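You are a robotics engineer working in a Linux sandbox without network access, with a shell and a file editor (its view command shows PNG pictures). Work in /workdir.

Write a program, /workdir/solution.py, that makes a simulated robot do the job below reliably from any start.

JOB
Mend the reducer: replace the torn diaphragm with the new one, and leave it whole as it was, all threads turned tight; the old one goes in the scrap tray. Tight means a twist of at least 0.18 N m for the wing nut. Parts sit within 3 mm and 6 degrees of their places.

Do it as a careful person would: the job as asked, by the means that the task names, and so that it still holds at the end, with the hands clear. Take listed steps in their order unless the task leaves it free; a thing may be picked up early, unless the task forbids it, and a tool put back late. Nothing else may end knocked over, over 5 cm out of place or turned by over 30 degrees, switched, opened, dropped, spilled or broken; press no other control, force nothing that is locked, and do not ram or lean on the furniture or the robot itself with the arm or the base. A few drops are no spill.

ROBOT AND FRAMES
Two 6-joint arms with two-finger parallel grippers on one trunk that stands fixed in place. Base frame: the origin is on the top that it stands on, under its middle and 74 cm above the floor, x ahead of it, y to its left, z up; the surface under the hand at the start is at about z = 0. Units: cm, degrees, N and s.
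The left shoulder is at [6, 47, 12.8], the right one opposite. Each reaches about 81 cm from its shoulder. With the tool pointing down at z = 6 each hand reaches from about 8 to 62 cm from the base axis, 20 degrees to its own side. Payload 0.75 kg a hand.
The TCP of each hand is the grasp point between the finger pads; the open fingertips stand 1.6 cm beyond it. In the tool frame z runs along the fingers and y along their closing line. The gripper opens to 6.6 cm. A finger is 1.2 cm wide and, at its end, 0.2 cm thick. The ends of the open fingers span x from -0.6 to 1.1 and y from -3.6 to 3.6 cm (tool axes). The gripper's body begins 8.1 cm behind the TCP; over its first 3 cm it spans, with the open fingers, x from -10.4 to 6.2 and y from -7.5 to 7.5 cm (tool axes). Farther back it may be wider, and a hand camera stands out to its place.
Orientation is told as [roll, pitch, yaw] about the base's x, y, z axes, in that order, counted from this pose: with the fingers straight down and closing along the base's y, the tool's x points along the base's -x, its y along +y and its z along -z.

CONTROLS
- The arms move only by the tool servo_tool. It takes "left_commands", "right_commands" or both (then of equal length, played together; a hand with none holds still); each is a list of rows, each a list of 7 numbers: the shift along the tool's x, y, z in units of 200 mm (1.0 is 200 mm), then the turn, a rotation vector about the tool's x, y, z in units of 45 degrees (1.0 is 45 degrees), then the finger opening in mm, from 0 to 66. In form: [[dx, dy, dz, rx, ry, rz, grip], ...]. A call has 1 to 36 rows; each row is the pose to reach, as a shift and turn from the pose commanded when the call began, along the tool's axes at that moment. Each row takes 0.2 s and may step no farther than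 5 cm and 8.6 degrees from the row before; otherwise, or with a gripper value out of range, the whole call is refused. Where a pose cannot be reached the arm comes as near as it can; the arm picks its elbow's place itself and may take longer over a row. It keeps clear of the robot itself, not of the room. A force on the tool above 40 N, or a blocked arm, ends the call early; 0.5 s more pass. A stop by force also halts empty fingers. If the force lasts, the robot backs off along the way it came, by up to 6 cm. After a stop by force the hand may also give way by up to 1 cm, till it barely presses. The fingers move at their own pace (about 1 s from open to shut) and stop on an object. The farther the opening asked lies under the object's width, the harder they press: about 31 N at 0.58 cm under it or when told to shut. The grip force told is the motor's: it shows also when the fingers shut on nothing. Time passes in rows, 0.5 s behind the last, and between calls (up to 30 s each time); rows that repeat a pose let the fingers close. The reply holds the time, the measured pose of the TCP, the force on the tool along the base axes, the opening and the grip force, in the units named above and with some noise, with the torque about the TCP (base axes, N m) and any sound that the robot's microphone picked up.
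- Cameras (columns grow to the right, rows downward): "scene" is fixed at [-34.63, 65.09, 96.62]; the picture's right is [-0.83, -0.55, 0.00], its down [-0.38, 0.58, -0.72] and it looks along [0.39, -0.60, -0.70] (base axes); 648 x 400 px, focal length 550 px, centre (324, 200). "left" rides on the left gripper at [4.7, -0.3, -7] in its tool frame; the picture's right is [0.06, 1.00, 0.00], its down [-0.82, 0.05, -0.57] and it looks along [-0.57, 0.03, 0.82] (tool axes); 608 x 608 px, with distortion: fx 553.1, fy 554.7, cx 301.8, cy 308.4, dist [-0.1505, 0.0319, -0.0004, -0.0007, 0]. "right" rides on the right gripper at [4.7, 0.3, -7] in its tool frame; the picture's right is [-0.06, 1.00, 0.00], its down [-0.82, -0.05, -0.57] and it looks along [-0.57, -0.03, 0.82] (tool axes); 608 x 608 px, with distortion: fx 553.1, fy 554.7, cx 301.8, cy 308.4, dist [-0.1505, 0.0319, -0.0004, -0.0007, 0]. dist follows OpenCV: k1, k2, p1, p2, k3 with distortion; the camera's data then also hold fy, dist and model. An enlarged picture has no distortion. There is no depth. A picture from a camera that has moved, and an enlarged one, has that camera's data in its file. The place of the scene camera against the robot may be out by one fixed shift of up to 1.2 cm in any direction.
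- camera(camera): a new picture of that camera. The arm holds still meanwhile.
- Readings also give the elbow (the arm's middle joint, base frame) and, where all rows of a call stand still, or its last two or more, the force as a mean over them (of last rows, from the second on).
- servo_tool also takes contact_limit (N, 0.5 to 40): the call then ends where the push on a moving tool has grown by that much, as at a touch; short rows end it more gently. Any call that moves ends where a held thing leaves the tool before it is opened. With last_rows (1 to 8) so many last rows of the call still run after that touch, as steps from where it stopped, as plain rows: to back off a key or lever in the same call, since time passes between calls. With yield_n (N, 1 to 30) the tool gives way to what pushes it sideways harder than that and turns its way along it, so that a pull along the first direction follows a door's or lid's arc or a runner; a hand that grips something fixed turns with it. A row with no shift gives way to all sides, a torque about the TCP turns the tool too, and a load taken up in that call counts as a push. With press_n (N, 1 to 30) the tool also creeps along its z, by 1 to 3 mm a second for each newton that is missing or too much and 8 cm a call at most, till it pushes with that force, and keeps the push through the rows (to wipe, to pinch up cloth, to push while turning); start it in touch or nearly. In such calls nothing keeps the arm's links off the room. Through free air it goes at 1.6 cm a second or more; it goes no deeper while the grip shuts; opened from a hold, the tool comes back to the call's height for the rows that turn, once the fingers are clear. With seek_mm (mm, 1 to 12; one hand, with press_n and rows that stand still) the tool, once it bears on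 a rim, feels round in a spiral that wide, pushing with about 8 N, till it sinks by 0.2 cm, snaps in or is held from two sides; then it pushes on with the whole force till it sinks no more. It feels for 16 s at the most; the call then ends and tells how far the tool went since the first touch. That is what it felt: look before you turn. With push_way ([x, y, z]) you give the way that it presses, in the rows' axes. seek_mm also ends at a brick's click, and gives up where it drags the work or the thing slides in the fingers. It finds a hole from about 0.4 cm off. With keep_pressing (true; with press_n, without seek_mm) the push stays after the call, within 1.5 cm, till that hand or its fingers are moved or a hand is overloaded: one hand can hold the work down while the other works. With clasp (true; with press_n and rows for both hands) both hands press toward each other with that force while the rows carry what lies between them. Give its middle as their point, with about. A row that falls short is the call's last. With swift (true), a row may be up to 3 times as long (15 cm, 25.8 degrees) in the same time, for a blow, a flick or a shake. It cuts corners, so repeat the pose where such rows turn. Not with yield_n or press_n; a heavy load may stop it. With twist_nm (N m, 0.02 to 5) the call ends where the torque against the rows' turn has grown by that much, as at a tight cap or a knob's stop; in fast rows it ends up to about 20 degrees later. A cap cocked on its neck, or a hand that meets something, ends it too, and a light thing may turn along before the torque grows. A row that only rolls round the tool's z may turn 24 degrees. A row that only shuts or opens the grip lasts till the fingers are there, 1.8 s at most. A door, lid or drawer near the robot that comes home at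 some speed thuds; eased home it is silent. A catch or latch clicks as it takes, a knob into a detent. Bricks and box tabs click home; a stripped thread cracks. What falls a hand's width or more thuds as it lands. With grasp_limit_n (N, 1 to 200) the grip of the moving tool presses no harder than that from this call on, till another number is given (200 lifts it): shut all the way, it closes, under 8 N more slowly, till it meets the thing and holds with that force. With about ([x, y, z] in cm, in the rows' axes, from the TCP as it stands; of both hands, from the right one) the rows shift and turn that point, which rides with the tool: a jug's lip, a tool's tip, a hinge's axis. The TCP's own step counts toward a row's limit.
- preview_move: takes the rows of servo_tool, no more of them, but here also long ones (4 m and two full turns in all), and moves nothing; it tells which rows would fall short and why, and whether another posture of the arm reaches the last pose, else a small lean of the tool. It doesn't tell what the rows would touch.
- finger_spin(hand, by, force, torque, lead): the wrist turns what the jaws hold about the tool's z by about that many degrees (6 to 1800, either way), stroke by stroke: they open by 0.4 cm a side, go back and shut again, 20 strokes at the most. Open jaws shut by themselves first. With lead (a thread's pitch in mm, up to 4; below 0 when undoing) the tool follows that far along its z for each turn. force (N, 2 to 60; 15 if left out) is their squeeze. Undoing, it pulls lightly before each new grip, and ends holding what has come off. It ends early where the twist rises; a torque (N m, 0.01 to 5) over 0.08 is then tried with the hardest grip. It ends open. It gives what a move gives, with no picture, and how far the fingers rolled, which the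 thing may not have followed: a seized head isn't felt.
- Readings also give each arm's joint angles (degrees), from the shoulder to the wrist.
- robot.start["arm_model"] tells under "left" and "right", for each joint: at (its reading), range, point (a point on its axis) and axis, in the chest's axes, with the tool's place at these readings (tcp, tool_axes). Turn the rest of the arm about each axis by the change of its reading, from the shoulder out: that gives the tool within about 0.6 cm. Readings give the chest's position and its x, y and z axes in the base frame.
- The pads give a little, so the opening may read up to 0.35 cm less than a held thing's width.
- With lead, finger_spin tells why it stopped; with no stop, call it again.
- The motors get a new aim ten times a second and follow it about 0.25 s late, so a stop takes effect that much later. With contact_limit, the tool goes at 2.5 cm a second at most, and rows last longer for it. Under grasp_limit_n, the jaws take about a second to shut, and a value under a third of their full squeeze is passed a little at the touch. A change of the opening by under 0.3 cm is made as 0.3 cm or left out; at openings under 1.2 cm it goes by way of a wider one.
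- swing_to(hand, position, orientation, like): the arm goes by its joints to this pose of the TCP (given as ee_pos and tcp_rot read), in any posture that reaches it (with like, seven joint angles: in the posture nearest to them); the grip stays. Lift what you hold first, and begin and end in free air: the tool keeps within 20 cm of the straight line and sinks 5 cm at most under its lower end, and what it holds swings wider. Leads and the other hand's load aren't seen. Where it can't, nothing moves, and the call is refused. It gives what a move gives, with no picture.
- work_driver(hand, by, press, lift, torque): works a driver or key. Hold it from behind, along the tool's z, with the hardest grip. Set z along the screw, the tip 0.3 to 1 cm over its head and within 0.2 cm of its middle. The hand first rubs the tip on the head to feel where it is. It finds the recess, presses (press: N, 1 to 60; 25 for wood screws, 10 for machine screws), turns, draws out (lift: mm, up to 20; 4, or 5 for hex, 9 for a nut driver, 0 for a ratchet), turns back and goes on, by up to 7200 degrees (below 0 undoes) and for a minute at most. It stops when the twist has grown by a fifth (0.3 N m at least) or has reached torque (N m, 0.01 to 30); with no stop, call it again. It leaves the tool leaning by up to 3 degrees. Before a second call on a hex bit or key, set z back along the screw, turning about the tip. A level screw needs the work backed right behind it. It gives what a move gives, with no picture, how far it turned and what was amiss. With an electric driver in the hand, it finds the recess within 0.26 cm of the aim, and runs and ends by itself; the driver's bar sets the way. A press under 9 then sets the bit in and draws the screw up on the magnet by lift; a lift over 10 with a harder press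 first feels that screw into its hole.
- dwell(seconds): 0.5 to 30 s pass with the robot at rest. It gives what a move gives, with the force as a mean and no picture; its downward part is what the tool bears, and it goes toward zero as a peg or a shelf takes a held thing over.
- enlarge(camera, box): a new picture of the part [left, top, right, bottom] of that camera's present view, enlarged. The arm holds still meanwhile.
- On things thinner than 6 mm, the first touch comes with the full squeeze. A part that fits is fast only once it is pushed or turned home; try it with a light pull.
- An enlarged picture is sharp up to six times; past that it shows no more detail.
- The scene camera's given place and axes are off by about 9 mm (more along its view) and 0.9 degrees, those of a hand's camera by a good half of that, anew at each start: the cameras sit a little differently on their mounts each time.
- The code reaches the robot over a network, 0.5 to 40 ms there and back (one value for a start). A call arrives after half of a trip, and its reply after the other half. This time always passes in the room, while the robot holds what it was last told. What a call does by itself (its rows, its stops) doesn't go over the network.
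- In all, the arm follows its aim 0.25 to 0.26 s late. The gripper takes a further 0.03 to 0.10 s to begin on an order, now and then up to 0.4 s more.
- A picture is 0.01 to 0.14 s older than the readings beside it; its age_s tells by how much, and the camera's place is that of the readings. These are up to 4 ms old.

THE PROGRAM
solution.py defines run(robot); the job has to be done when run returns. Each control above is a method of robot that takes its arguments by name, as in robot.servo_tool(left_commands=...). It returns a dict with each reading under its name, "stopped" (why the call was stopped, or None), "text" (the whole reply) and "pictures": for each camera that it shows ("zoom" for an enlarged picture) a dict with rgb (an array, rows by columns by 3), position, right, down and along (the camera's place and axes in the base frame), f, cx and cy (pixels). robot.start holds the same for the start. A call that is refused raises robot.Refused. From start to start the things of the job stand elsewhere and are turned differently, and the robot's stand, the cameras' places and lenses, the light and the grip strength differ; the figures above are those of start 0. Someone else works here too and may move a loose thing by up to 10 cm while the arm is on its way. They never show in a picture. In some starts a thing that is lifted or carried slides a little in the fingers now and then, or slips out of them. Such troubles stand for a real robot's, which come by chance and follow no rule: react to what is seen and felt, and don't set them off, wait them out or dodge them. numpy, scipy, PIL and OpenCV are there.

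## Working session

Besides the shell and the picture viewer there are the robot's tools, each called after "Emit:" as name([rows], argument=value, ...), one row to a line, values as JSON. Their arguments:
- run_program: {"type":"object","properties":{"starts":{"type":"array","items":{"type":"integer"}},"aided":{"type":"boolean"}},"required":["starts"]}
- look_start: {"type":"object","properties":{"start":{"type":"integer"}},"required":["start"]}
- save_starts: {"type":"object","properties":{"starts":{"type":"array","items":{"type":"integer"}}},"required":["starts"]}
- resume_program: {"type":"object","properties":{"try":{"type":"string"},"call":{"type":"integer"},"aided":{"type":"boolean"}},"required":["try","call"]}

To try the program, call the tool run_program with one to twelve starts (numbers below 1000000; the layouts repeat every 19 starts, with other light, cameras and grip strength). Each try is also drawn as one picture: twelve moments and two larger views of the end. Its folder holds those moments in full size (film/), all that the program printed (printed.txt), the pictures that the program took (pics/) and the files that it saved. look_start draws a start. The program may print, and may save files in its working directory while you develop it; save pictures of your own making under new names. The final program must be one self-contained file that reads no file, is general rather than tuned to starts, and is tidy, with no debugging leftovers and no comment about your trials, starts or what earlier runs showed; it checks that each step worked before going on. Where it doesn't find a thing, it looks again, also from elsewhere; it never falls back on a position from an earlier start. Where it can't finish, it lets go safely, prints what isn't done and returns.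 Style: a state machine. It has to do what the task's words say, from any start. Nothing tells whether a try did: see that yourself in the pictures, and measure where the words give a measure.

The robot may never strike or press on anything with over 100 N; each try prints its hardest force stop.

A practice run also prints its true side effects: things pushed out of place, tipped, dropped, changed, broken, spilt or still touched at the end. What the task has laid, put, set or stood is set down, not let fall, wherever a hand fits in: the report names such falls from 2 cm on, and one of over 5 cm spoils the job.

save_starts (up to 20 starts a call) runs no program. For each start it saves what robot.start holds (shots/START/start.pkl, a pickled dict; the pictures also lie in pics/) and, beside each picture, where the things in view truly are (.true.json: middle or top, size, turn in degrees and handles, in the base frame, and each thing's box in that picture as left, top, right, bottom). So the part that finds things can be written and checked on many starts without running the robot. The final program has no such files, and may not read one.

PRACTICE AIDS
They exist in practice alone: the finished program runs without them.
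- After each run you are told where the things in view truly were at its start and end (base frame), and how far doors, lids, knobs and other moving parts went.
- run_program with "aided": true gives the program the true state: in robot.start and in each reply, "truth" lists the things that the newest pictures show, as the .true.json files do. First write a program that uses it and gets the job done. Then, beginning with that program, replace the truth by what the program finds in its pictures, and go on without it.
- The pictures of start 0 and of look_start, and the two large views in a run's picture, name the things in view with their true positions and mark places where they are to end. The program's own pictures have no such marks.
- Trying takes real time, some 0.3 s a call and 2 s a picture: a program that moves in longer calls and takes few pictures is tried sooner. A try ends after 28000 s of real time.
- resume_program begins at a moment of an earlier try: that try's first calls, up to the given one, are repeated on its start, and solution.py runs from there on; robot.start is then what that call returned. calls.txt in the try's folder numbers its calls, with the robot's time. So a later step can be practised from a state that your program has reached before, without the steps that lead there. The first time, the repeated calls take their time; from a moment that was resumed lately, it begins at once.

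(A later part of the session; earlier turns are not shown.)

```bash
cd /workdir && wc -l src/*.py && cat build.py && cat src/job.py
```

```text
  224 src/arm.py
   64 src/chain.py
  319 src/geom.py
  437 src/hand.py
  274 src/job.py
   82 src/models.py
  318 src/world.py
 1718 total
import sys,re
PARTS='geom,models,chain,arm,world,hand,job'.split(',')
def source(final):
    out=[]
    for p in PARTS:
        s=open(f'/workdir/src/{p}.py').read()
        s=re.sub(r'(?m)^from (%s) import \*\n'%'|'.join(PARTS),'',s)
        if final: s=re.sub(r'(?m)^ *(log|dump)\(.*\n','',s)
        out.append(s.strip('\n'))
    return '\n\n\n'.join(out)+'\n'
if __name__=='__main__':
    if sys.argv[1]=='final': s=source(True)
    else: s=source(False)+''.join('\n\n'+open('/workdir/'+f).read() for f in ['devlib.py']+sys.argv[2:])
    open('/workdir/solution.py','w').write(s)
from hand import *

# ---------------------------------------------------------------- the job, as a state machine


class State(enum.Enum):
    """Each state is run by the method of its name, which returns the next state."""

    CLEAR_VIEW = "clear the view of the table"
    SURVEY = "find the reducer and its leaflet"
    SEARCH = "find the loose things"
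    RIGHT_FALLEN = "set a fallen thing down flat"
    UNDO_NUTS = "take off the wing nuts"
    LIFT_COVER = "lift off the cover"
    SCRAP_TORN = "put the torn diaphragm in the scrap tray"
    SEAT_NEW = "seat the new diaphragm"
    REFIT_COVER = "put the cover back"
    START_NUTS = "put the wing nuts on their studs"
    RUN_NUTS = "run the wing nuts down"
    TIGHTEN_NUTS = "turn the wing nuts tight"
    FINISH = "take the hands away"
    RECOVER = "get clear after a trouble"
    GIVE_UP = "let go and stop"


class Job:
    TRIES = 6       # troubles that one state may meet

    def __init__(self, robot):
        self.robot, self.bench = robot, Bench()
        self.hands = [Hand(robot, side, self.bench) for side in ("left", "right")]
        self.pending = State.CLEAR_VIEW         # the step to go on with after a recovery or a search
        self.troubles = collections.Counter()

    def run(self):
        state = self.pending
        while state is not None:
            if state not in (State.SEARCH, State.RIGHT_FALLEN, State.RECOVER, State.GIVE_UP):
                self.pending = state
            log('=====', state.name); STAGE[0] = state.name; keep(self, state)
            try:
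                state = getattr(self, state.name.lower())()
            except (Trouble, self.robot.Refused) as trouble:
                print(f"Trouble in the step '{state.value}': {trouble}")
                log('TROUBLE', trouble)
                self.troubles[self.pending] += 1
                state = State.RECOVER if self.troubles[self.pending] <= self.TRIES else State.GIVE_UP

    # -- helpers

    def call(self, at, thing=None, goal=None):
        """The hand best fit to work at a place, or to take a thing from there to a goal or else to a free spot.

        The other one gets out of the way."""
        def effort(hand):
            reach = norm(at[:2, 3] - hand.base) - 2 * hand.sign
            if thing is None:
                return reach
            try:
                hand.plan_grasp(thing, goal)
                return reach + (2 * apart(self.bench.free_spot(hand, thing), at) if goal is None else 0.0)
            except Trouble:
                return np.inf

        chosen, other = sorted(self.hands, key=effort)
        other.park()
        return chosen

    def outlooks(self):
        """Pictures of the table with their camera's pose and what blocks them: the scene, then from the hands held high."""
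        for hand in self.hands:
            hand.park()
        scene = View(self.robot.camera(camera="scene")["pictures"]["scene"])
        yield scene, scene.told, []
        for look in (105, 70, 140):
            for hand in self.hands:
                hand.park(look)
                yield hand.look(), hand.camera, [(fingers(hand.gap), inv(hand.mount))]

    def scan(self, shape, yaws, least):
        """Places on the table where a shape seems to stand, from one outlook after the other."""
        bench, step = self.bench, 12
        shrink = {FRESH: 1, NUT: 1, LEAFLET: 3}.get(shape, 2)
        sigma = [3, 3, 1, 1, 1, 10] if shape is LEAFLET else [3, 3, 0.1, 0.3, 0.3, 10]
        known = [(MAST, np.eye(4)), (OPEN, bench.reducer), (LEAFLET, bench.leaflet)]
        known += [(thing.shape, thing.at) for thing in bench.things if not thing.lost]
        for view, camera, blockers in self.outlooks():
            back = inv(camera)
            guesses = [back @ flat(x, y, 0, yaw) for x in range(0, 66, step) for y in range(-48, 49, step) for yaw in yaws]
            guesses = [g for g in guesses if g[2, 3] > 20 and view.inside(view.project(g[None, :3, 3]), -20)[0]]
            blockers += [(other, back @ at) for other, at in known if at is not None]
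            window = 0.65 * step * view.focal[0] / min(g[2, 3] for g in guesses)
            fit = view.search(shape, guesses, window, sigma, blockers, shrink, 12)
            log('scan', fit, fit.merit, pose_step(camera @ fit.at)); dump(view, [(shape, fit.at)] + blockers, 'scan')
            if fit.merit > least and fit.count > 0.5 * len(view.edges(shape, fit.at)[0]):
                yield upright(camera @ fit.at, 0.0)

    def locate(self, thing):
        """Looks for a lost thing: standing near its last place, askew there, and then all over the table."""
        last = thing.at
        near = [(at, Hand.find) for at in self.bench.resting_places(thing)]
        if near and thing.rests:
            near.append((last, Hand.find_askew))
        afar = ((at, Hand.find) for at in self.scan(thing.shape, range(0, thing.period or 1, 15), 0.33))
        for at, find in itertools.chain(near, afar):
            thing.at = flat(*at[:3, 3], yaw_of(at if last is None else last))
            with contextlib.suppress(Trouble):
                find(self.call(thing.at), thing)
                return True
        thing.at, thing.askew = last, False
        return False

    # -- the states

    def clear_view(self):
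        for hand in self.hands:
            hand.withdraw()
        return State.SURVEY

    def survey(self):
        bench = self.bench
        for at in self.scan(CLOSED, range(0, 360, 15), 0.36):
            bench.place_reducer(at)
            bench.leaflet = next(self.scan(LEAFLET, range(-48, 49, 8), 0.35), None)
            if bench.leaflet is None:
                break
            for hand in self.hands:
                hand.learn_errors()
                hand.park()
            self.pending = State.UNDO_NUTS
            return State.SEARCH
        raise Trouble("the reducer or its leaflet isn't found")

    def search(self):
        bench = self.bench
        for thing in bench.things:
            if thing.lost and not self.locate(thing):
                raise Trouble(f"the {thing.name} isn't found anywhere")
            if thing.askew and thing is bench.torn and bench.in_tray(thing):
                thing.askew = False
            if thing.askew:
                return State.RIGHT_FALLEN
        return self.pending

    def right_fallen(self):
        thing = next(thing for thing in self.bench.things if thing.askew)
        hand = self.call(thing.at, thing)
        if thing not in self.bench.nuts:
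            hand.take(thing)
            hand.put_aside()
            return State.SEARCH
        hand.stand_up(thing)
        if not self.locate(thing) or thing.askew:
            raise Trouble("a wing nut doesn't stand yet")
        return State.SEARCH

    def undo_nuts(self):
        bench = self.bench
        for nut in bench.nuts:
            if nut.stage == "fast" and bench.on_reducer(nut.at):
                hand = self.call(bench.reducer @ nut.stud)
                hand.undo(nut)
                hand.put_aside()
            nut.stage = "off"
        return State.LIFT_COVER

    def lift_cover(self):
        bench, cover = self.bench, self.bench.cover
        if bench.on_reducer(cover.at):
            hand = self.call(cover.at, cover)
            hand.take(cover)
            hand.put_aside()
        return State.SCRAP_TORN

    def scrap_torn(self):
        bench, torn = self.bench, self.bench.torn
        if not bench.in_tray(torn):
            hand = self.call(bench.tray.at, torn, raised(bench.tray.at, TRAY_FLOOR))
            hand.find(bench.tray)
            floor = upright(bench.tray.at, TRAY_FLOOR)
            hand.take(torn, floor)
            hand.set_down(floor, hand.bearing(floor[:, 3]))
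            hand.find(bench.tray)
            hand.find(torn)
        if not bench.in_tray(torn):
            raise Trouble("the torn diaphragm doesn't lie in the tray")
        return State.SEAT_NEW

    def put_in_place(self, thing, entry):
        """Takes a thing to its seat on the reducer, and sees that it sits there."""
        goal = self.bench.reducer @ thing.seat
        hand = self.call(thing.at, thing, goal)
        hand.take(thing, goal)
        hand.fit_on(entry, None if thing.period else hand.bearing(goal[:, 3]))
        hand.release()
        if not hand.sits(thing):
            raise Trouble(f"the {thing.name} doesn't sit in its place")

    def seat_new(self):
        self.put_in_place(self.bench.fresh, FLANGE_Z + 0.1)
        return State.REFIT_COVER

    def refit_cover(self):
        bench = self.bench
        if self.troubles[State.REFIT_COVER] and bench.opened and not self.call(bench.reducer).sits(bench.fresh):
            self.pending = State.SEAT_NEW
            raise Trouble("the new diaphragm has been pushed off its seat")
        self.put_in_place(bench.cover, STUD_TOP)
        return State.START_NUTS

    def start_nuts(self):
        for nut in self.bench.nuts:
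            if nut.stage == "off":
                hand = self.call(nut.at, nut, self.bench.reducer @ nut.seat)
                hand.take(nut)
                hand.fit_on(STUD_TOP, hand.sweep_start(nut) + SWEEP - 30)
                hand.release()
                nut.stage, nut.turns = "started", THREAD_TURNS
                return State.RUN_NUTS
        return State.TIGHTEN_NUTS

    def run_nuts(self):
        for nut in self.bench.nuts:
            if nut.stage == "started":
                hand = self.call(nut.at)
                hand.run_down(nut)
                hand.read_nut(nut)
                log('turns', nut.turns, nut.at[2, 3])
                if nut.at[2, 3] > LUG_TOP + (0.25 if nut.turns > 1.5 else 0.45):
                    nut.turns = THREAD_TURNS - 1
                    hand.undo(nut)
                    nut.stage = "off"
                    raise Trouble("a wing nut binds on its way down")
                nut.stage = "down"
        return State.START_NUTS

    def tighten_nuts(self):
        for nut in reversed(self.bench.nuts):
            if nut.stage == "down":
                if not self.call(nut.at).tighten(nut):
                    nut.stage, self.pending = "started", State.RUN_NUTS
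                    raise Trouble("a wing nut isn't down tight")
                nut.stage = "tight"
        return State.FINISH

    def finish(self):
        for hand in self.hands:
            hand.park()
        print("The reducer is mended.")

    def recover(self):
        for thing in self.bench.things:
            thing.lost |= thing.askew
        for hand in self.hands:
            if hand.held is not None:
                hand.put_aside()
            elif hand.tool[2, 3] < 12:
                hand.release(min(hand.gap + 1.0, 6.6))
        return self.pending if self.pending in (State.CLEAR_VIEW, State.SURVEY) else State.SEARCH

    def give_up(self):
        for hand in self.hands:
            for let_go in (hand.put_aside, hand.shed):
                with contextlib.suppress(Trouble, self.robot.Refused):
                    if hand.held is not None:
                        let_go()
            with contextlib.suppress(Trouble, self.robot.Refused):
                hand.park()
        steps = list(State)
        print("Not done:", "; ".join(step.value for step in steps[steps.index(self.pending):steps.index(State.FINISH)]))


def run(robot):
    Job(robot).run()
```

```bash
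cd /workdir && cat src/hand.py
```

```text
from world import *

# ---------------------------------------------------------------- what a hand can do

SWEEP = 240         # degrees of the wrist's range that are used over a nut
FIRM_TWIST = 0.4    # N m read at the wrist: the 0.18 that counts as tight, and room for the joint's friction
FORK, LAG = 1.5, 30  # an opening that clears a nut's hub, and the degrees by which its wings trail such a fork
RUN_TIPS = 6.55     # the fingertips' height while they run a nut: opened there, they clear the dome


def yaw_above(tool, low):
    """The tool's yaw, counted within the sweep that begins at `low`."""
    return low + SWEEP / 2 + wrap(heading(tool) - low - SWEEP / 2)


class Hand(Arm):
    """An arm at the bench: it gets about, finds things, takes them and sets them down, and works the nuts."""

    def __init__(self, robot, side, bench):
        super().__init__(robot, side)
        self.bench = bench
        self.low = 0.0      # the yaw at which the sweep over the nut in work begins

    # -- getting about

    def go(self, goal, pace=2.5):
        for slack in (1.5, 2.5):
            stopped = self.move(goal, pace)
            self.check_hold()
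            if stopped and "left the tool" not in stopped:
                raise Trouble(f"the {self.side} hand: {stopped}")
            if not stopped and norm(gap_between(goal, self.tool)[:3]) < slack:
                return
        raise Trouble(f"the {self.side} hand doesn't get to its place")

    def travel(self, goal):
        for corner in self.bench.route(self, goal):
            self.go(corner, 2.5 if apart(corner, self.tool) > 1 else 1.5)

    def withdraw(self):
        """Up and back toward the shoulder, away from whatever stands ahead."""
        way = self.base - self.tool[:2, 3]
        way *= np.clip(norm(way) - 20, 0, 12) / norm(way)
        self.go(pose((*way, CLEAR_Z - self.tool[2, 3])) @ self.tool)

    def park(self, look=105):
        """Out of the way, high up, with the camera turned by `look` toward the middle of the table."""
        goal = down(self.base[0] + 20, self.base[1], CLEAR_Z, -self.sign * look)
        if norm(gap_between(goal, self.tool)) > 6:
            self.grip = 66.0 if self.held is None else self.grip
            self.travel(goal)

    def face(self, target, distance, yaw):
        """Takes a picture of a point from about that distance and yaw."""
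        self.grip = 66.0 if self.held is None else self.grip
        self.travel(self.bench.viewpoint(self, target, distance, yaw))
        return self.look()

    # -- seeing

    def blockers(self, skip=(), fixed=()):
        """What may hide things from the hand camera, in that camera's frame."""
        back = inv(self.camera)
        out = [(fingers(self.gap + 0.1 * (self.held is not None)), inv(self.mount))]
        for thing in self.bench.things:
            if thing is self.held and thing not in skip:
                out.append((thing.shape, inv(self.mount) @ self.hold))
            elif thing not in skip and not thing.lost and thing is not self.bench.tray:
                out.append((thing.shape, back @ thing.at))
        return out + [(shape, back @ at) for shape, at in fixed if at is not None]

    def sight(self, view, wide=False):
        """The reducer's pose as this picture has it, if it shows; what is seen also goes into the calibration."""
        bench, flange = self.bench, flat(0, 0, FLANGE_Z)
        parts = [bench.torn] if bench.opened else [bench.torn, bench.cover]
        blockers = self.blockers([thing for thing in parts if thing is not self.held], [(LEAFLET, bench.leaflet)])
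        guess, shape = inv(self.camera) @ bench.reducer, CLOSED if bench.nuts[0].stage == "fast" else OPEN
        if wide:
            guesses = [pose(axes=turn((pitch, 0, 0))) @ guess @ flat(0, 0, 0, yaw)
                       for pitch in range(-6, 7, 3) for yaw in range(-12, 13, 4)]
            guesses += [g @ flat(0, 0, 0, 180) for g in guesses if not self.sightings]
            fit = view.search(shape, guesses, 150, [2, 2, 2, 5, 5, 8], blockers[:1], 2, 8)
        elif shape is CLOSED or bench.opened:
            fit = view.search(shape, [guess], 24, [0.3, 0.3, 0.3, 0.7, 0.7, 0.7], blockers, 2, 2)
        else:       # a loosened cover gives the height and the tilt, but it has play on the studs
            cover = view.search(COVER, [guess @ flange], 24, [0.3, 0.3, 0.1, 0.25, 0.25, 1], blockers, 2, 2)
            lid = cover.at if cover.score > 0.38 else guess @ flange
            blockers.append((COVER, lid))
            fit = view.search(OPEN, [lid @ inv(flange)], 10, [0.15, 0.15, 0.03, 0.1, 0.1, 0.7], blockers, 2, 2)
        log('sight', self.side, fit, pose_step(inv(bench.reducer) @ self.camera @ fit.at)); dump(view, [(shape, fit.at)] + blockers, 'sight')
        if fit.score < (0.45 if wide else 0.4) or fit.count < (120 if wide else 50):
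            return bench.reducer
        if abs(yaw_of(inv(guess) @ fit.at)) > 90:
            bench.place_reducer(bench.reducer @ flat(0, 0, 0, 180))
        elif not wide and apart(self.camera @ fit.at, bench.reducer) > 0.5 and len(self.sightings) >= 7:
            return bench.reducer
        self.sightings.append((self.q, fit.at, softened(fit.info, 0.05, 0.15), bench.reducer))
        self.calibrate()
        return self.camera @ fit.at

    def learn_errors(self):
        """Looks at the reducer from high up and then from several sides, to learn how the readings are off."""
        middle = apply(self.bench.reducer, (0, 0, 5))
        self.sightings, self.errors = [], np.zeros(15)
        self.park()
        self.see_fingers(self.look())
        for change, distance in ((0, 42), (0, 28), (45, 19), (-45, 19), (90, 21), (-90, 21), (0, 17), (20, 30), (-20, 23)):
            view = self.face(middle, distance, self.bearing(middle) + change)
            self.see_fingers(view)
            self.sight(view, wide=len(self.sightings) < 3)
            if len(self.sightings) >= 7 or (distance < 25 and not self.sightings):
                break
        log('errors', self.errors, self.finger_fit)
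        if len(self.sightings) < 5 or self.finger_fit is None:
            raise Trouble(f"the {self.side} camera doesn't make out the reducer")

    def spot(self, thing, view, around, radius):
        """Looks for a thing within `radius` of a pose, and notes where it is; tells whether it is seen."""
        bench, back = self.bench, inv(self.camera)
        steps = np.arange(-(radius // 4), radius // 4 + 1) * 4.0
        yaws = (0,) if thing.period is None or thing.askew or radius < 1 else range(0, thing.period, 12 if thing.radius < 2 else 4)
        guesses = [back @ pose((x, y, 0)) @ around @ flat(0, 0, 0, yaw) for x in steps for y in steps for yaw in yaws]
        guesses = [g for g in guesses if g[2, 3] > 3 and view.inside(view.project(g[None, :3, 3]), -60)[0]]
        if not guesses:
            return False
        window = min(radius, 2.6) * view.focal[0] / min(g[2, 3] for g in guesses)
        blockers = self.blockers([thing], [(LEAFLET, bench.leaflet), (OPEN, None if bench.on_reducer(around) else bench.reducer)])
        sigma = np.repeat([thing.radius / 8, 6], 3) if thing.askew else [1, 1, 0.04, 0.3, 0.3, 10]
        fit = view.search(thing.shape, guesses, window, sigma, blockers, 2, 8)
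        at = self.camera @ fit.at
        log('spot', thing.name, fit, pose_step(at)); dump(view, [(thing.shape, fit.at)] + blockers, 'spot')
        if fit.merit < (0.3 if radius < 1 else 0.38) or fit.count < 40:
            return False
        thing.at, thing.lost = thing.turned_like(at, around), False
        return True

    def find(self, thing):
        """Finds a thing where it was last seen or, by wider looks from other sides, near there."""
        last, thing.askew = upright(thing.at), False
        if self.spot(thing, self.face(last[:3, 3], thing.distance, heading(self.tool)), last, 6):
            return
        for change in (0, 120, 120):
            if self.spot(thing, self.face(last[:3, 3], 34, heading(self.tool) + change), last, 12):
                seen = flat(*thing.at[:3, 3], yaw_of(last))
                if self.spot(thing, self.face(seen[:3, 3], thing.distance, heading(self.tool)), seen, 3):
                    return
        thing.at, thing.lost = last, True
        raise Trouble(f"the {thing.name} isn't found")

    def find_askew(self, thing):
        """Looks from all sides for a thing that has fallen and doesn't stand flat; a second look must bear it out."""
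        x, y = thing.at[:2, 3]
        thing.askew = True
        for yaw in self.bearing((x, y)) + np.array([0, 80, -80, 150]):
            view, back = self.face(np.array([x, y, thing.radius / 2]), thing.distance + 8, yaw), inv(self.camera)
            guesses = [g for g in (back @ at for at in thing.fallen_poses(x, y)) if thing.plain(g)]
            sigma, shrink = np.repeat([thing.radius / 4, 12], 3), 2 + int(thing.radius / 2.5)
            fit = view.search(thing.shape, guesses, 170, sigma, self.blockers([thing]), shrink, 40, back[:3, 2])
            at = thing.turned_like(self.camera @ fit.at, thing.at)
            log('askew', thing.name, fit, pose_step(at), tilt_of(at)); dump(view, [(thing.shape, fit.at)], 'askew')
            if fit.merit > 0.33 and thing.plain(fit.at) and thing.lowest(at) > -1.5:
                if self.spot(thing, self.face(at[:3, 3], thing.distance, tilt_way(at) + 180), at, 2):
                    return
        raise Trouble(f"the {thing.name} isn't found")

    def measure_hold(self, view):
        """Notes where the held thing sits in the fingers; tells whether it is made out."""
        thing = self.held
        yaws = (0,) if thing.period is None else (0, -20, -10, 10, 20) if thing.radius < 2 else (0, -5, 5)
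        blockers, tilt = self.blockers(self.bench.things), 2.5 if thing.radius < 2 else 5.0
        for swings in ((0,), (-24, -12, 12, 24)):
            swung = [inv(self.mount) @ pose((0, 0, 1), turn((0, swing, 0))) @ pose((0, 0, -1)) @ self.hold for swing in swings]
            fit = view.search(thing.shape, [guess @ flat(0, 0, z, yaw) for guess in swung for yaw in yaws for z in (0, -0.4)],
                              40, [0.4, 0.4, 0.4, tilt, tilt, 10], blockers, 2, 6)
            log('hold', thing.name, fit, pose_step(pose(axes=DOWN) @ self.mount @ fit.at), self.gap); dump(view, [(thing.shape, fit.at)] + blockers, 'hold')
            if fit.score > 0.42:
                self.hold = self.mount @ fit.at
                return True
        return False

    # -- taking and setting down

    def check_hold(self):
        thing = self.held
        if thing is not None and self.gap < 0.1:
            thing.at, thing.lost, self.held = upright(self.tool @ self.hold, 0.0), True, None
            raise Trouble(f"the {thing.name} slipped out of the fingers")

    def plan_grasp(self, thing, goal=None):
        """A yaw and lean that serve to take the thing and, if a goal is given, to set it down there."""
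        options = []
        for cost, yaw, lean in thing.ways(self.bearing(thing.at[:, 3])):
            tools = [thing.grasp(yaw, lean)]
            if goal is not None:
                tools.append(tool_for(inv(tools[0]) @ thing.at, goal, None if thing.period else self.bearing(goal[:, 3])))
            tools += [raised(t, STUD_TOP + HEADROOM - thing.lowest(at)) for t, at in zip(tools, (thing.at, goal))]
            options.append((cost + abs(wrap(yaw - heading(self.tool))) / 200, tools))
        tool = self.bench.choose(self, options)[0]
        return heading(tool), np.degrees(np.arcsin(-tool[2, 0]))

    def lower(self, goal, start=1.6, step=0.4):
        """Comes down onto a pose from just above it; tells how far short it stays."""
        self.go(raised(goal, start), 1.0)
        self.settle(raised(goal, start), 0.2, 0.5)
        short = self.descend(goal, step)
        self.check_hold()
        return short

    def take(self, thing, goal=None):
        if not thing.askew:
            self.find(thing)
        yaw, lean = self.plan_grasp(thing, goal)
        self.grip = 10 * (thing.width + 2.2)
        self.travel(thing.grasp(yaw, lean) @ pose((0, 0, -3.5)))
        before = thing.at if thing.askew else upright(thing.at)
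        if not self.spot(thing, self.look(), before, 0.9):
            raise Trouble(f"the {thing.name} is no longer where it was")
        tool = thing.grasp(yaw + wrap(yaw_of(thing.at) - yaw_of(before)) * bool(thing.period), lean)
        if self.lower(tool, 1.9) > 0.35:
            raise Trouble(f"the fingers don't get down to the {thing.name}")
        self.relax()
        self.set_grip(0)
        if abs(self.gap - thing.width) > 0.35:
            raise Trouble(f"the fingers didn't shut on the {thing.name}")
        self.held, self.hold, thing.askew = thing, inv(self.tool) @ thing.at, False
        self.go(raised(tool, STUD_TOP + 1.1 - thing.at[2, 3] if self.bench.on_reducer(thing.at) else 1.5), 0.4)
        self.measure_hold(self.look())
        thing.at = self.tool @ self.hold

    def release(self, width=None):
        """Opens the fingers and draws them straight up."""
        thing, tool = self.held, self.tool
        self.relax()
        if thing is not None:
            thing.at, self.held = tool @ self.hold, None
        self.set_grip(width or self.gap + 1.6)
        self.go(raised(tool, 3.5), 0.8)

    def shed(self):
        """Lets a thing that isn't under control down until it touches, and lets go of it."""
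        thing = self.held
        self.descend(raised(self.tool, -(self.tool @ self.hold)[2, 3]), 0.5)
        self.release(self.gap + 2.5)
        thing.lost = True

    def set_down(self, at, yaw):
        thing = self.held
        self.travel(raised(tool_for(self.hold, at, yaw), 4.0))
        if not self.measure_hold(self.look()):
            self.shed()
            raise Trouble(f"the {thing.name} has turned in the fingers")
        short = self.lower(tool_for(self.hold, raised(at, -0.35), yaw)) - 0.35
        log('set down', thing.name, short, self.force)
        if short > 0.5 and self.measure_hold(self.look()) and (self.tool @ self.hold)[2, 3] > at[2, 3] + 0.5:
            self.bench.taken.append((at[:2, 3], thing.radius))
            raise Trouble(f"the {thing.name} meets something on its way down")
        self.release()
        thing.at = upright(thing.at, at[2, 3])

    def put_aside(self):
        tool = self.bench.free_spot(self, self.held)
        self.set_down(upright(tool @ self.hold, 0.0), heading(tool))

    def stand_up(self, nut):
        """Takes a lying nut aslant and tips it onto its hub; if there is no room to lean, it is only moved to where there is."""
        self.take(nut)
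        aslant = abs(self.tool[2, 0]) > 0.4
        options = [(own / 8, [down(x, y, 2.3, yaw, lean) for lean in (0, *Nut.LEANS)])
                   for own, x, y in self.bench.bare_places(self, nut)[:120:2] for yaw in range(0, 360, 30)]
        level, _, tipped = self.bench.choose(self, options)
        self.travel(raised(tipped if aslant else level, 1.5))
        self.shed()

    def fit_on(self, entry, yaw=None):
        """Brings the held thing down onto its seat, whose guide begins at the height `entry`."""
        thing, seat = self.held, self.held.seat
        depth = entry - seat[2, 3]
        for x, y in ((0, 0), (0, 0), (0.1, 0), (-0.1, 0), (0, 0.1), (0, -0.1)):
            self.travel(raised(tool_for(self.hold, self.bench.reducer @ seat, yaw), depth + 1.5))
            view = self.look()
            if not self.measure_hold(view):
                raise Trouble(f"the {thing.name} isn't made out in the fingers")
            at = upright(self.sight(view) @ seat) @ flat(x, y)
            tool = tool_for(self.hold, at, yaw)
            self.lower(raised(tool, depth + 0.25), 1.1, 0.3)
            self.steer(tool)
            log('above', pose_step(inv(at) @ self.tool @ self.hold), self.force)
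            short = self.descend(raised(tool, depth - 0.35))
            log('entry', short, pose_step(inv(at) @ self.tool @ self.hold), self.force)
            if short < 0.15:
                self.press(4.0, 8 + int(8 * depth))
                self.check_hold()
                view = self.look()
                if self.measure_hold(view) and (self.tool @ self.hold)[2, 3] - at[2, 3] < min(0.5 * depth, 0.35):
                    log('seen', pose_step(inv(at) @ self.tool @ self.hold))
                    return
            self.go(raised(self.tool, max(tool[2, 3] + depth + 1.0 - self.tool[2, 3], 0.5)), 0.4)
        raise Trouble(f"the {thing.name} doesn't go into its place")

    def sits(self, thing):
        """Looks at the reducer and tells whether a thing is on its seat."""
        thing.at = self.bench.reducer @ thing.seat
        view = self.face(thing.at[:3, 3], thing.distance, heading(self.tool))
        place = self.sight(view) @ thing.seat
        seen = self.spot(thing, view, place, 3)
        log('sits', seen, pose_step(inv(place) @ thing.at))
        return seen and apart(thing.at, place) < 0.32

    # -- the nuts

    def sweep_start(self, nut):
        """The yaw at which the hand's sweep over a stud begins."""
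        x, y = (self.bench.reducer @ nut.stud)[:2, 3]
        bearing = self.bearing((x, y))
        risks = {turned: self.bench.risk(self, down(x, y, RUN_TIPS + TIP, bearing + turned)) for turned in range(-165, 166, 15)}
        return bearing + min(range(-165, -74, 15),
                             key=lambda low: sum(risks[low + k] for k in range(0, SWEEP + 1, 15)) + abs(low + 120) / 100)

    def read_nut(self, nut):
        """Looks at a nut on its stud, and notes how it stands there."""
        bench, view = self.bench, self.look()
        stud = self.sight(view) @ nut.stud
        back, blockers = inv(self.camera) @ stud, self.blockers([nut], [(OPEN, bench.reducer)])
        guesses = [back @ flat(0, 0, z, yaw) for z in (LUG_TOP, 5.9, THREAD_TOP) for yaw in range(0, 180, 12)]
        fit = view.search(NUT, guesses, 16, [0.06, 0.06, 0.3, 1, 1, 10], blockers, 2)
        seen = inv(back) @ fit.at
        log('nut', fit, pose_step(seen)); dump(view, [(NUT, fit.at)] + blockers, 'nut')
        if fit.merit < 0.38 or norm(seen[:2, 3]) > 0.35:
            raise Trouble("a wing nut isn't seen on its stud")
        nut.at = upright(stud @ seen)

    def straddle(self, nut, way, tips):
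        """Sets the open fingers down on both sides of a nut's hub, with room to turn it that way."""
        self.low = self.sweep_start(nut)
        first = self.low + 5 if way > 0 else self.low + SWEEP - 185
        self.grip = 22.0
        for _ in range(3):
            before = yaw_of(nut.at)
            yaw = first + (before + 90 - first) % 180
            self.travel(down(*(self.bench.reducer @ nut.stud)[:2, 3], 8.6 + TIP, yaw))
            self.read_nut(nut)
            change = wrap(yaw_of(nut.at) - before, 180)
            if abs(change) < 12:
                break
        if self.lower(down(*nut.at[:2, 3], tips + TIP, yaw + change), 1.9) > 0.3:
            raise Trouble("the fingers don't get down beside a wing nut")
        self.relax()

    def stroke(self, nut, end, pace, twist, width=FORK, **options):
        """Takes the wings between the fingers and turns them toward a yaw of the sweep; True if the twist ends it."""
        self.set_grip(width)
        if self.gap > 2.0:
            raise Trouble("the fingers shut on a wing nut's tips")
        before = yaw_above(self.tool, self.low)
        for _ in range(3):
            stopped = self.roll(self.low + end - yaw_above(self.tool, self.low), pace, twist_nm=twist, **options)
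            log('stroke', round(yaw_above(self.tool, self.low)), self.tool[:3, 3], self.reply[self.side + '_wrist_torque'][2], self.gap, stopped and stopped[:50])
            if not stopped or "left the tool" not in stopped:
                break
        rolled = yaw_above(self.tool, self.low) - before
        turned = np.sign(rolled) * max(0.0, abs(rolled) - LAG * self.gap / FORK)
        nut.at, nut.turns = flat(*nut.at[:3, 3], before + turned - 90), nut.turns + turned / 360
        return bool(stopped) and "left the tool" not in stopped

    def go_back(self, nut, way):
        """Lets go of the wings and stands ready beside them, as far back in the sweep as there is room."""
        first = self.low - 15 if way > 0 else self.low + SWEEP - 165
        yaw, (x, y) = first + (yaw_of(nut.at) + 90 - first) % 180, nut.at[:2, 3]
        self.set_grip(2.2 if self.tool[2, 3] < RUN_TIPS + TIP - 0.25 else 4.0)
        self.keep_place(down(x, y, RUN_TIPS + TIP, heading(self.tool)), 0.3)
        if self.gap < 3.5:
            self.set_grip(4.0)
        if self.roll(yaw - yaw_above(self.tool, self.low)):
            raise Trouble("the fingers meet something beside a wing nut")
        self.keep_place(down(x, y, RUN_TIPS + TIP, heading(self.tool)), 0.17)

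    def keep_place(self, tool, close):
        way = gap_between(tool, self.tool)
        if norm(way[:2]) > close or abs(way[2]) > close:
            self.settle(tool, 0.12, 0.15, 6)
            self.relax()
            if norm(gap_between(tool, self.tool)[:3]) > 0.5:
                raise Trouble("the hand doesn't keep its place over a wing nut")

    def comes_off(self, nut):
        """Tries a nut with a light pull on its hub, and lifts it off if it follows."""
        self.set_grip(0)
        tool = self.tool
        self.press(-3.0, 12)
        log('pull', self.tool[2, 3] - tool[2, 3], self.force, self.gap)
        if self.tool[2, 3] < tool[2, 3] + 0.2 or abs(self.gap - nut.width) > 0.25:
            self.relax()
            return False
        self.held, self.hold = nut, inv(tool) @ flat(*nut.at[:2, 3], THREAD_TOP, heading(tool) - 90)
        self.go(raised(tool, 2.0), 0.4)
        self.measure_hold(self.look())
        return True

    def undo(self, nut):
        """Runs a nut up its stud and lifts it off; one that binds on the way is run in a little and out again."""
        self.straddle(nut, 1, RUN_TIPS if nut.turns > 0.5 else LUG_TOP + nut.tips)
        if nut.turns <= 0.5:
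            self.stroke(nut, yaw_above(self.tool, self.low) - self.low + 55, 7.0, 0.6, 0.0)
        for _ in range(24):
            self.go_back(nut, 1)
            if nut.turns > THREAD_TURNS:
                if self.comes_off(nut):
                    return
                self.go_back(nut, 1)
            if self.stroke(nut, SWEEP, 12.0, 0.3):
                self.stroke(nut, 0, 12.0, 0.3)
                self.stroke(nut, SWEEP, 12.0, 0.3)
        raise Trouble("a wing nut doesn't come off")

    def run_down(self, nut):
        """Starts a nut's thread with its hub held square, and turns it down until the twist grows."""
        self.straddle(nut, -1, RUN_TIPS)
        for strokes in range(20):
            high = strokes < 2 and nut.at[2, 3] > THREAD_TOP - 0.3
            if self.stroke(nut, 0, 12.0 if nut.turns > 1.2 else 7.0, 0.15, 0.9 if high else FORK):
                return self.release(2.6)
            self.go_back(nut, -1)
        raise Trouble("a wing nut doesn't run down its thread")

    def tighten(self, nut):
        """Turns a seated nut in small steps; tells whether the twist came well above what counts as tight."""
        self.straddle(nut, -1, LUG_TOP + nut.tips)
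        self.set_grip(0)
        twists = []
        while len(twists) < 50 and yaw_above(self.tool, self.low) > self.low - 10 and not self.roll(-3.0, hold=1):
            twists.append(self.reply[self.side + "_wrist_torque"][2])
            log('tighten', round(heading(self.tool), 1), twists[-1], self.gap, self.force, self.tool[:3, 3], self.reply.get('sound'), self.reply['stopped'])
            if len(twists) > 2 and min(twists[-2:]) > FIRM_TWIST:
                break
        nut.at = flat(*nut.at[:3, 3], heading(self.tool) - 70)
        self.release(2.2)
        return len(twists) > 2 and min(twists[-2:]) > FIRM_TWIST
```

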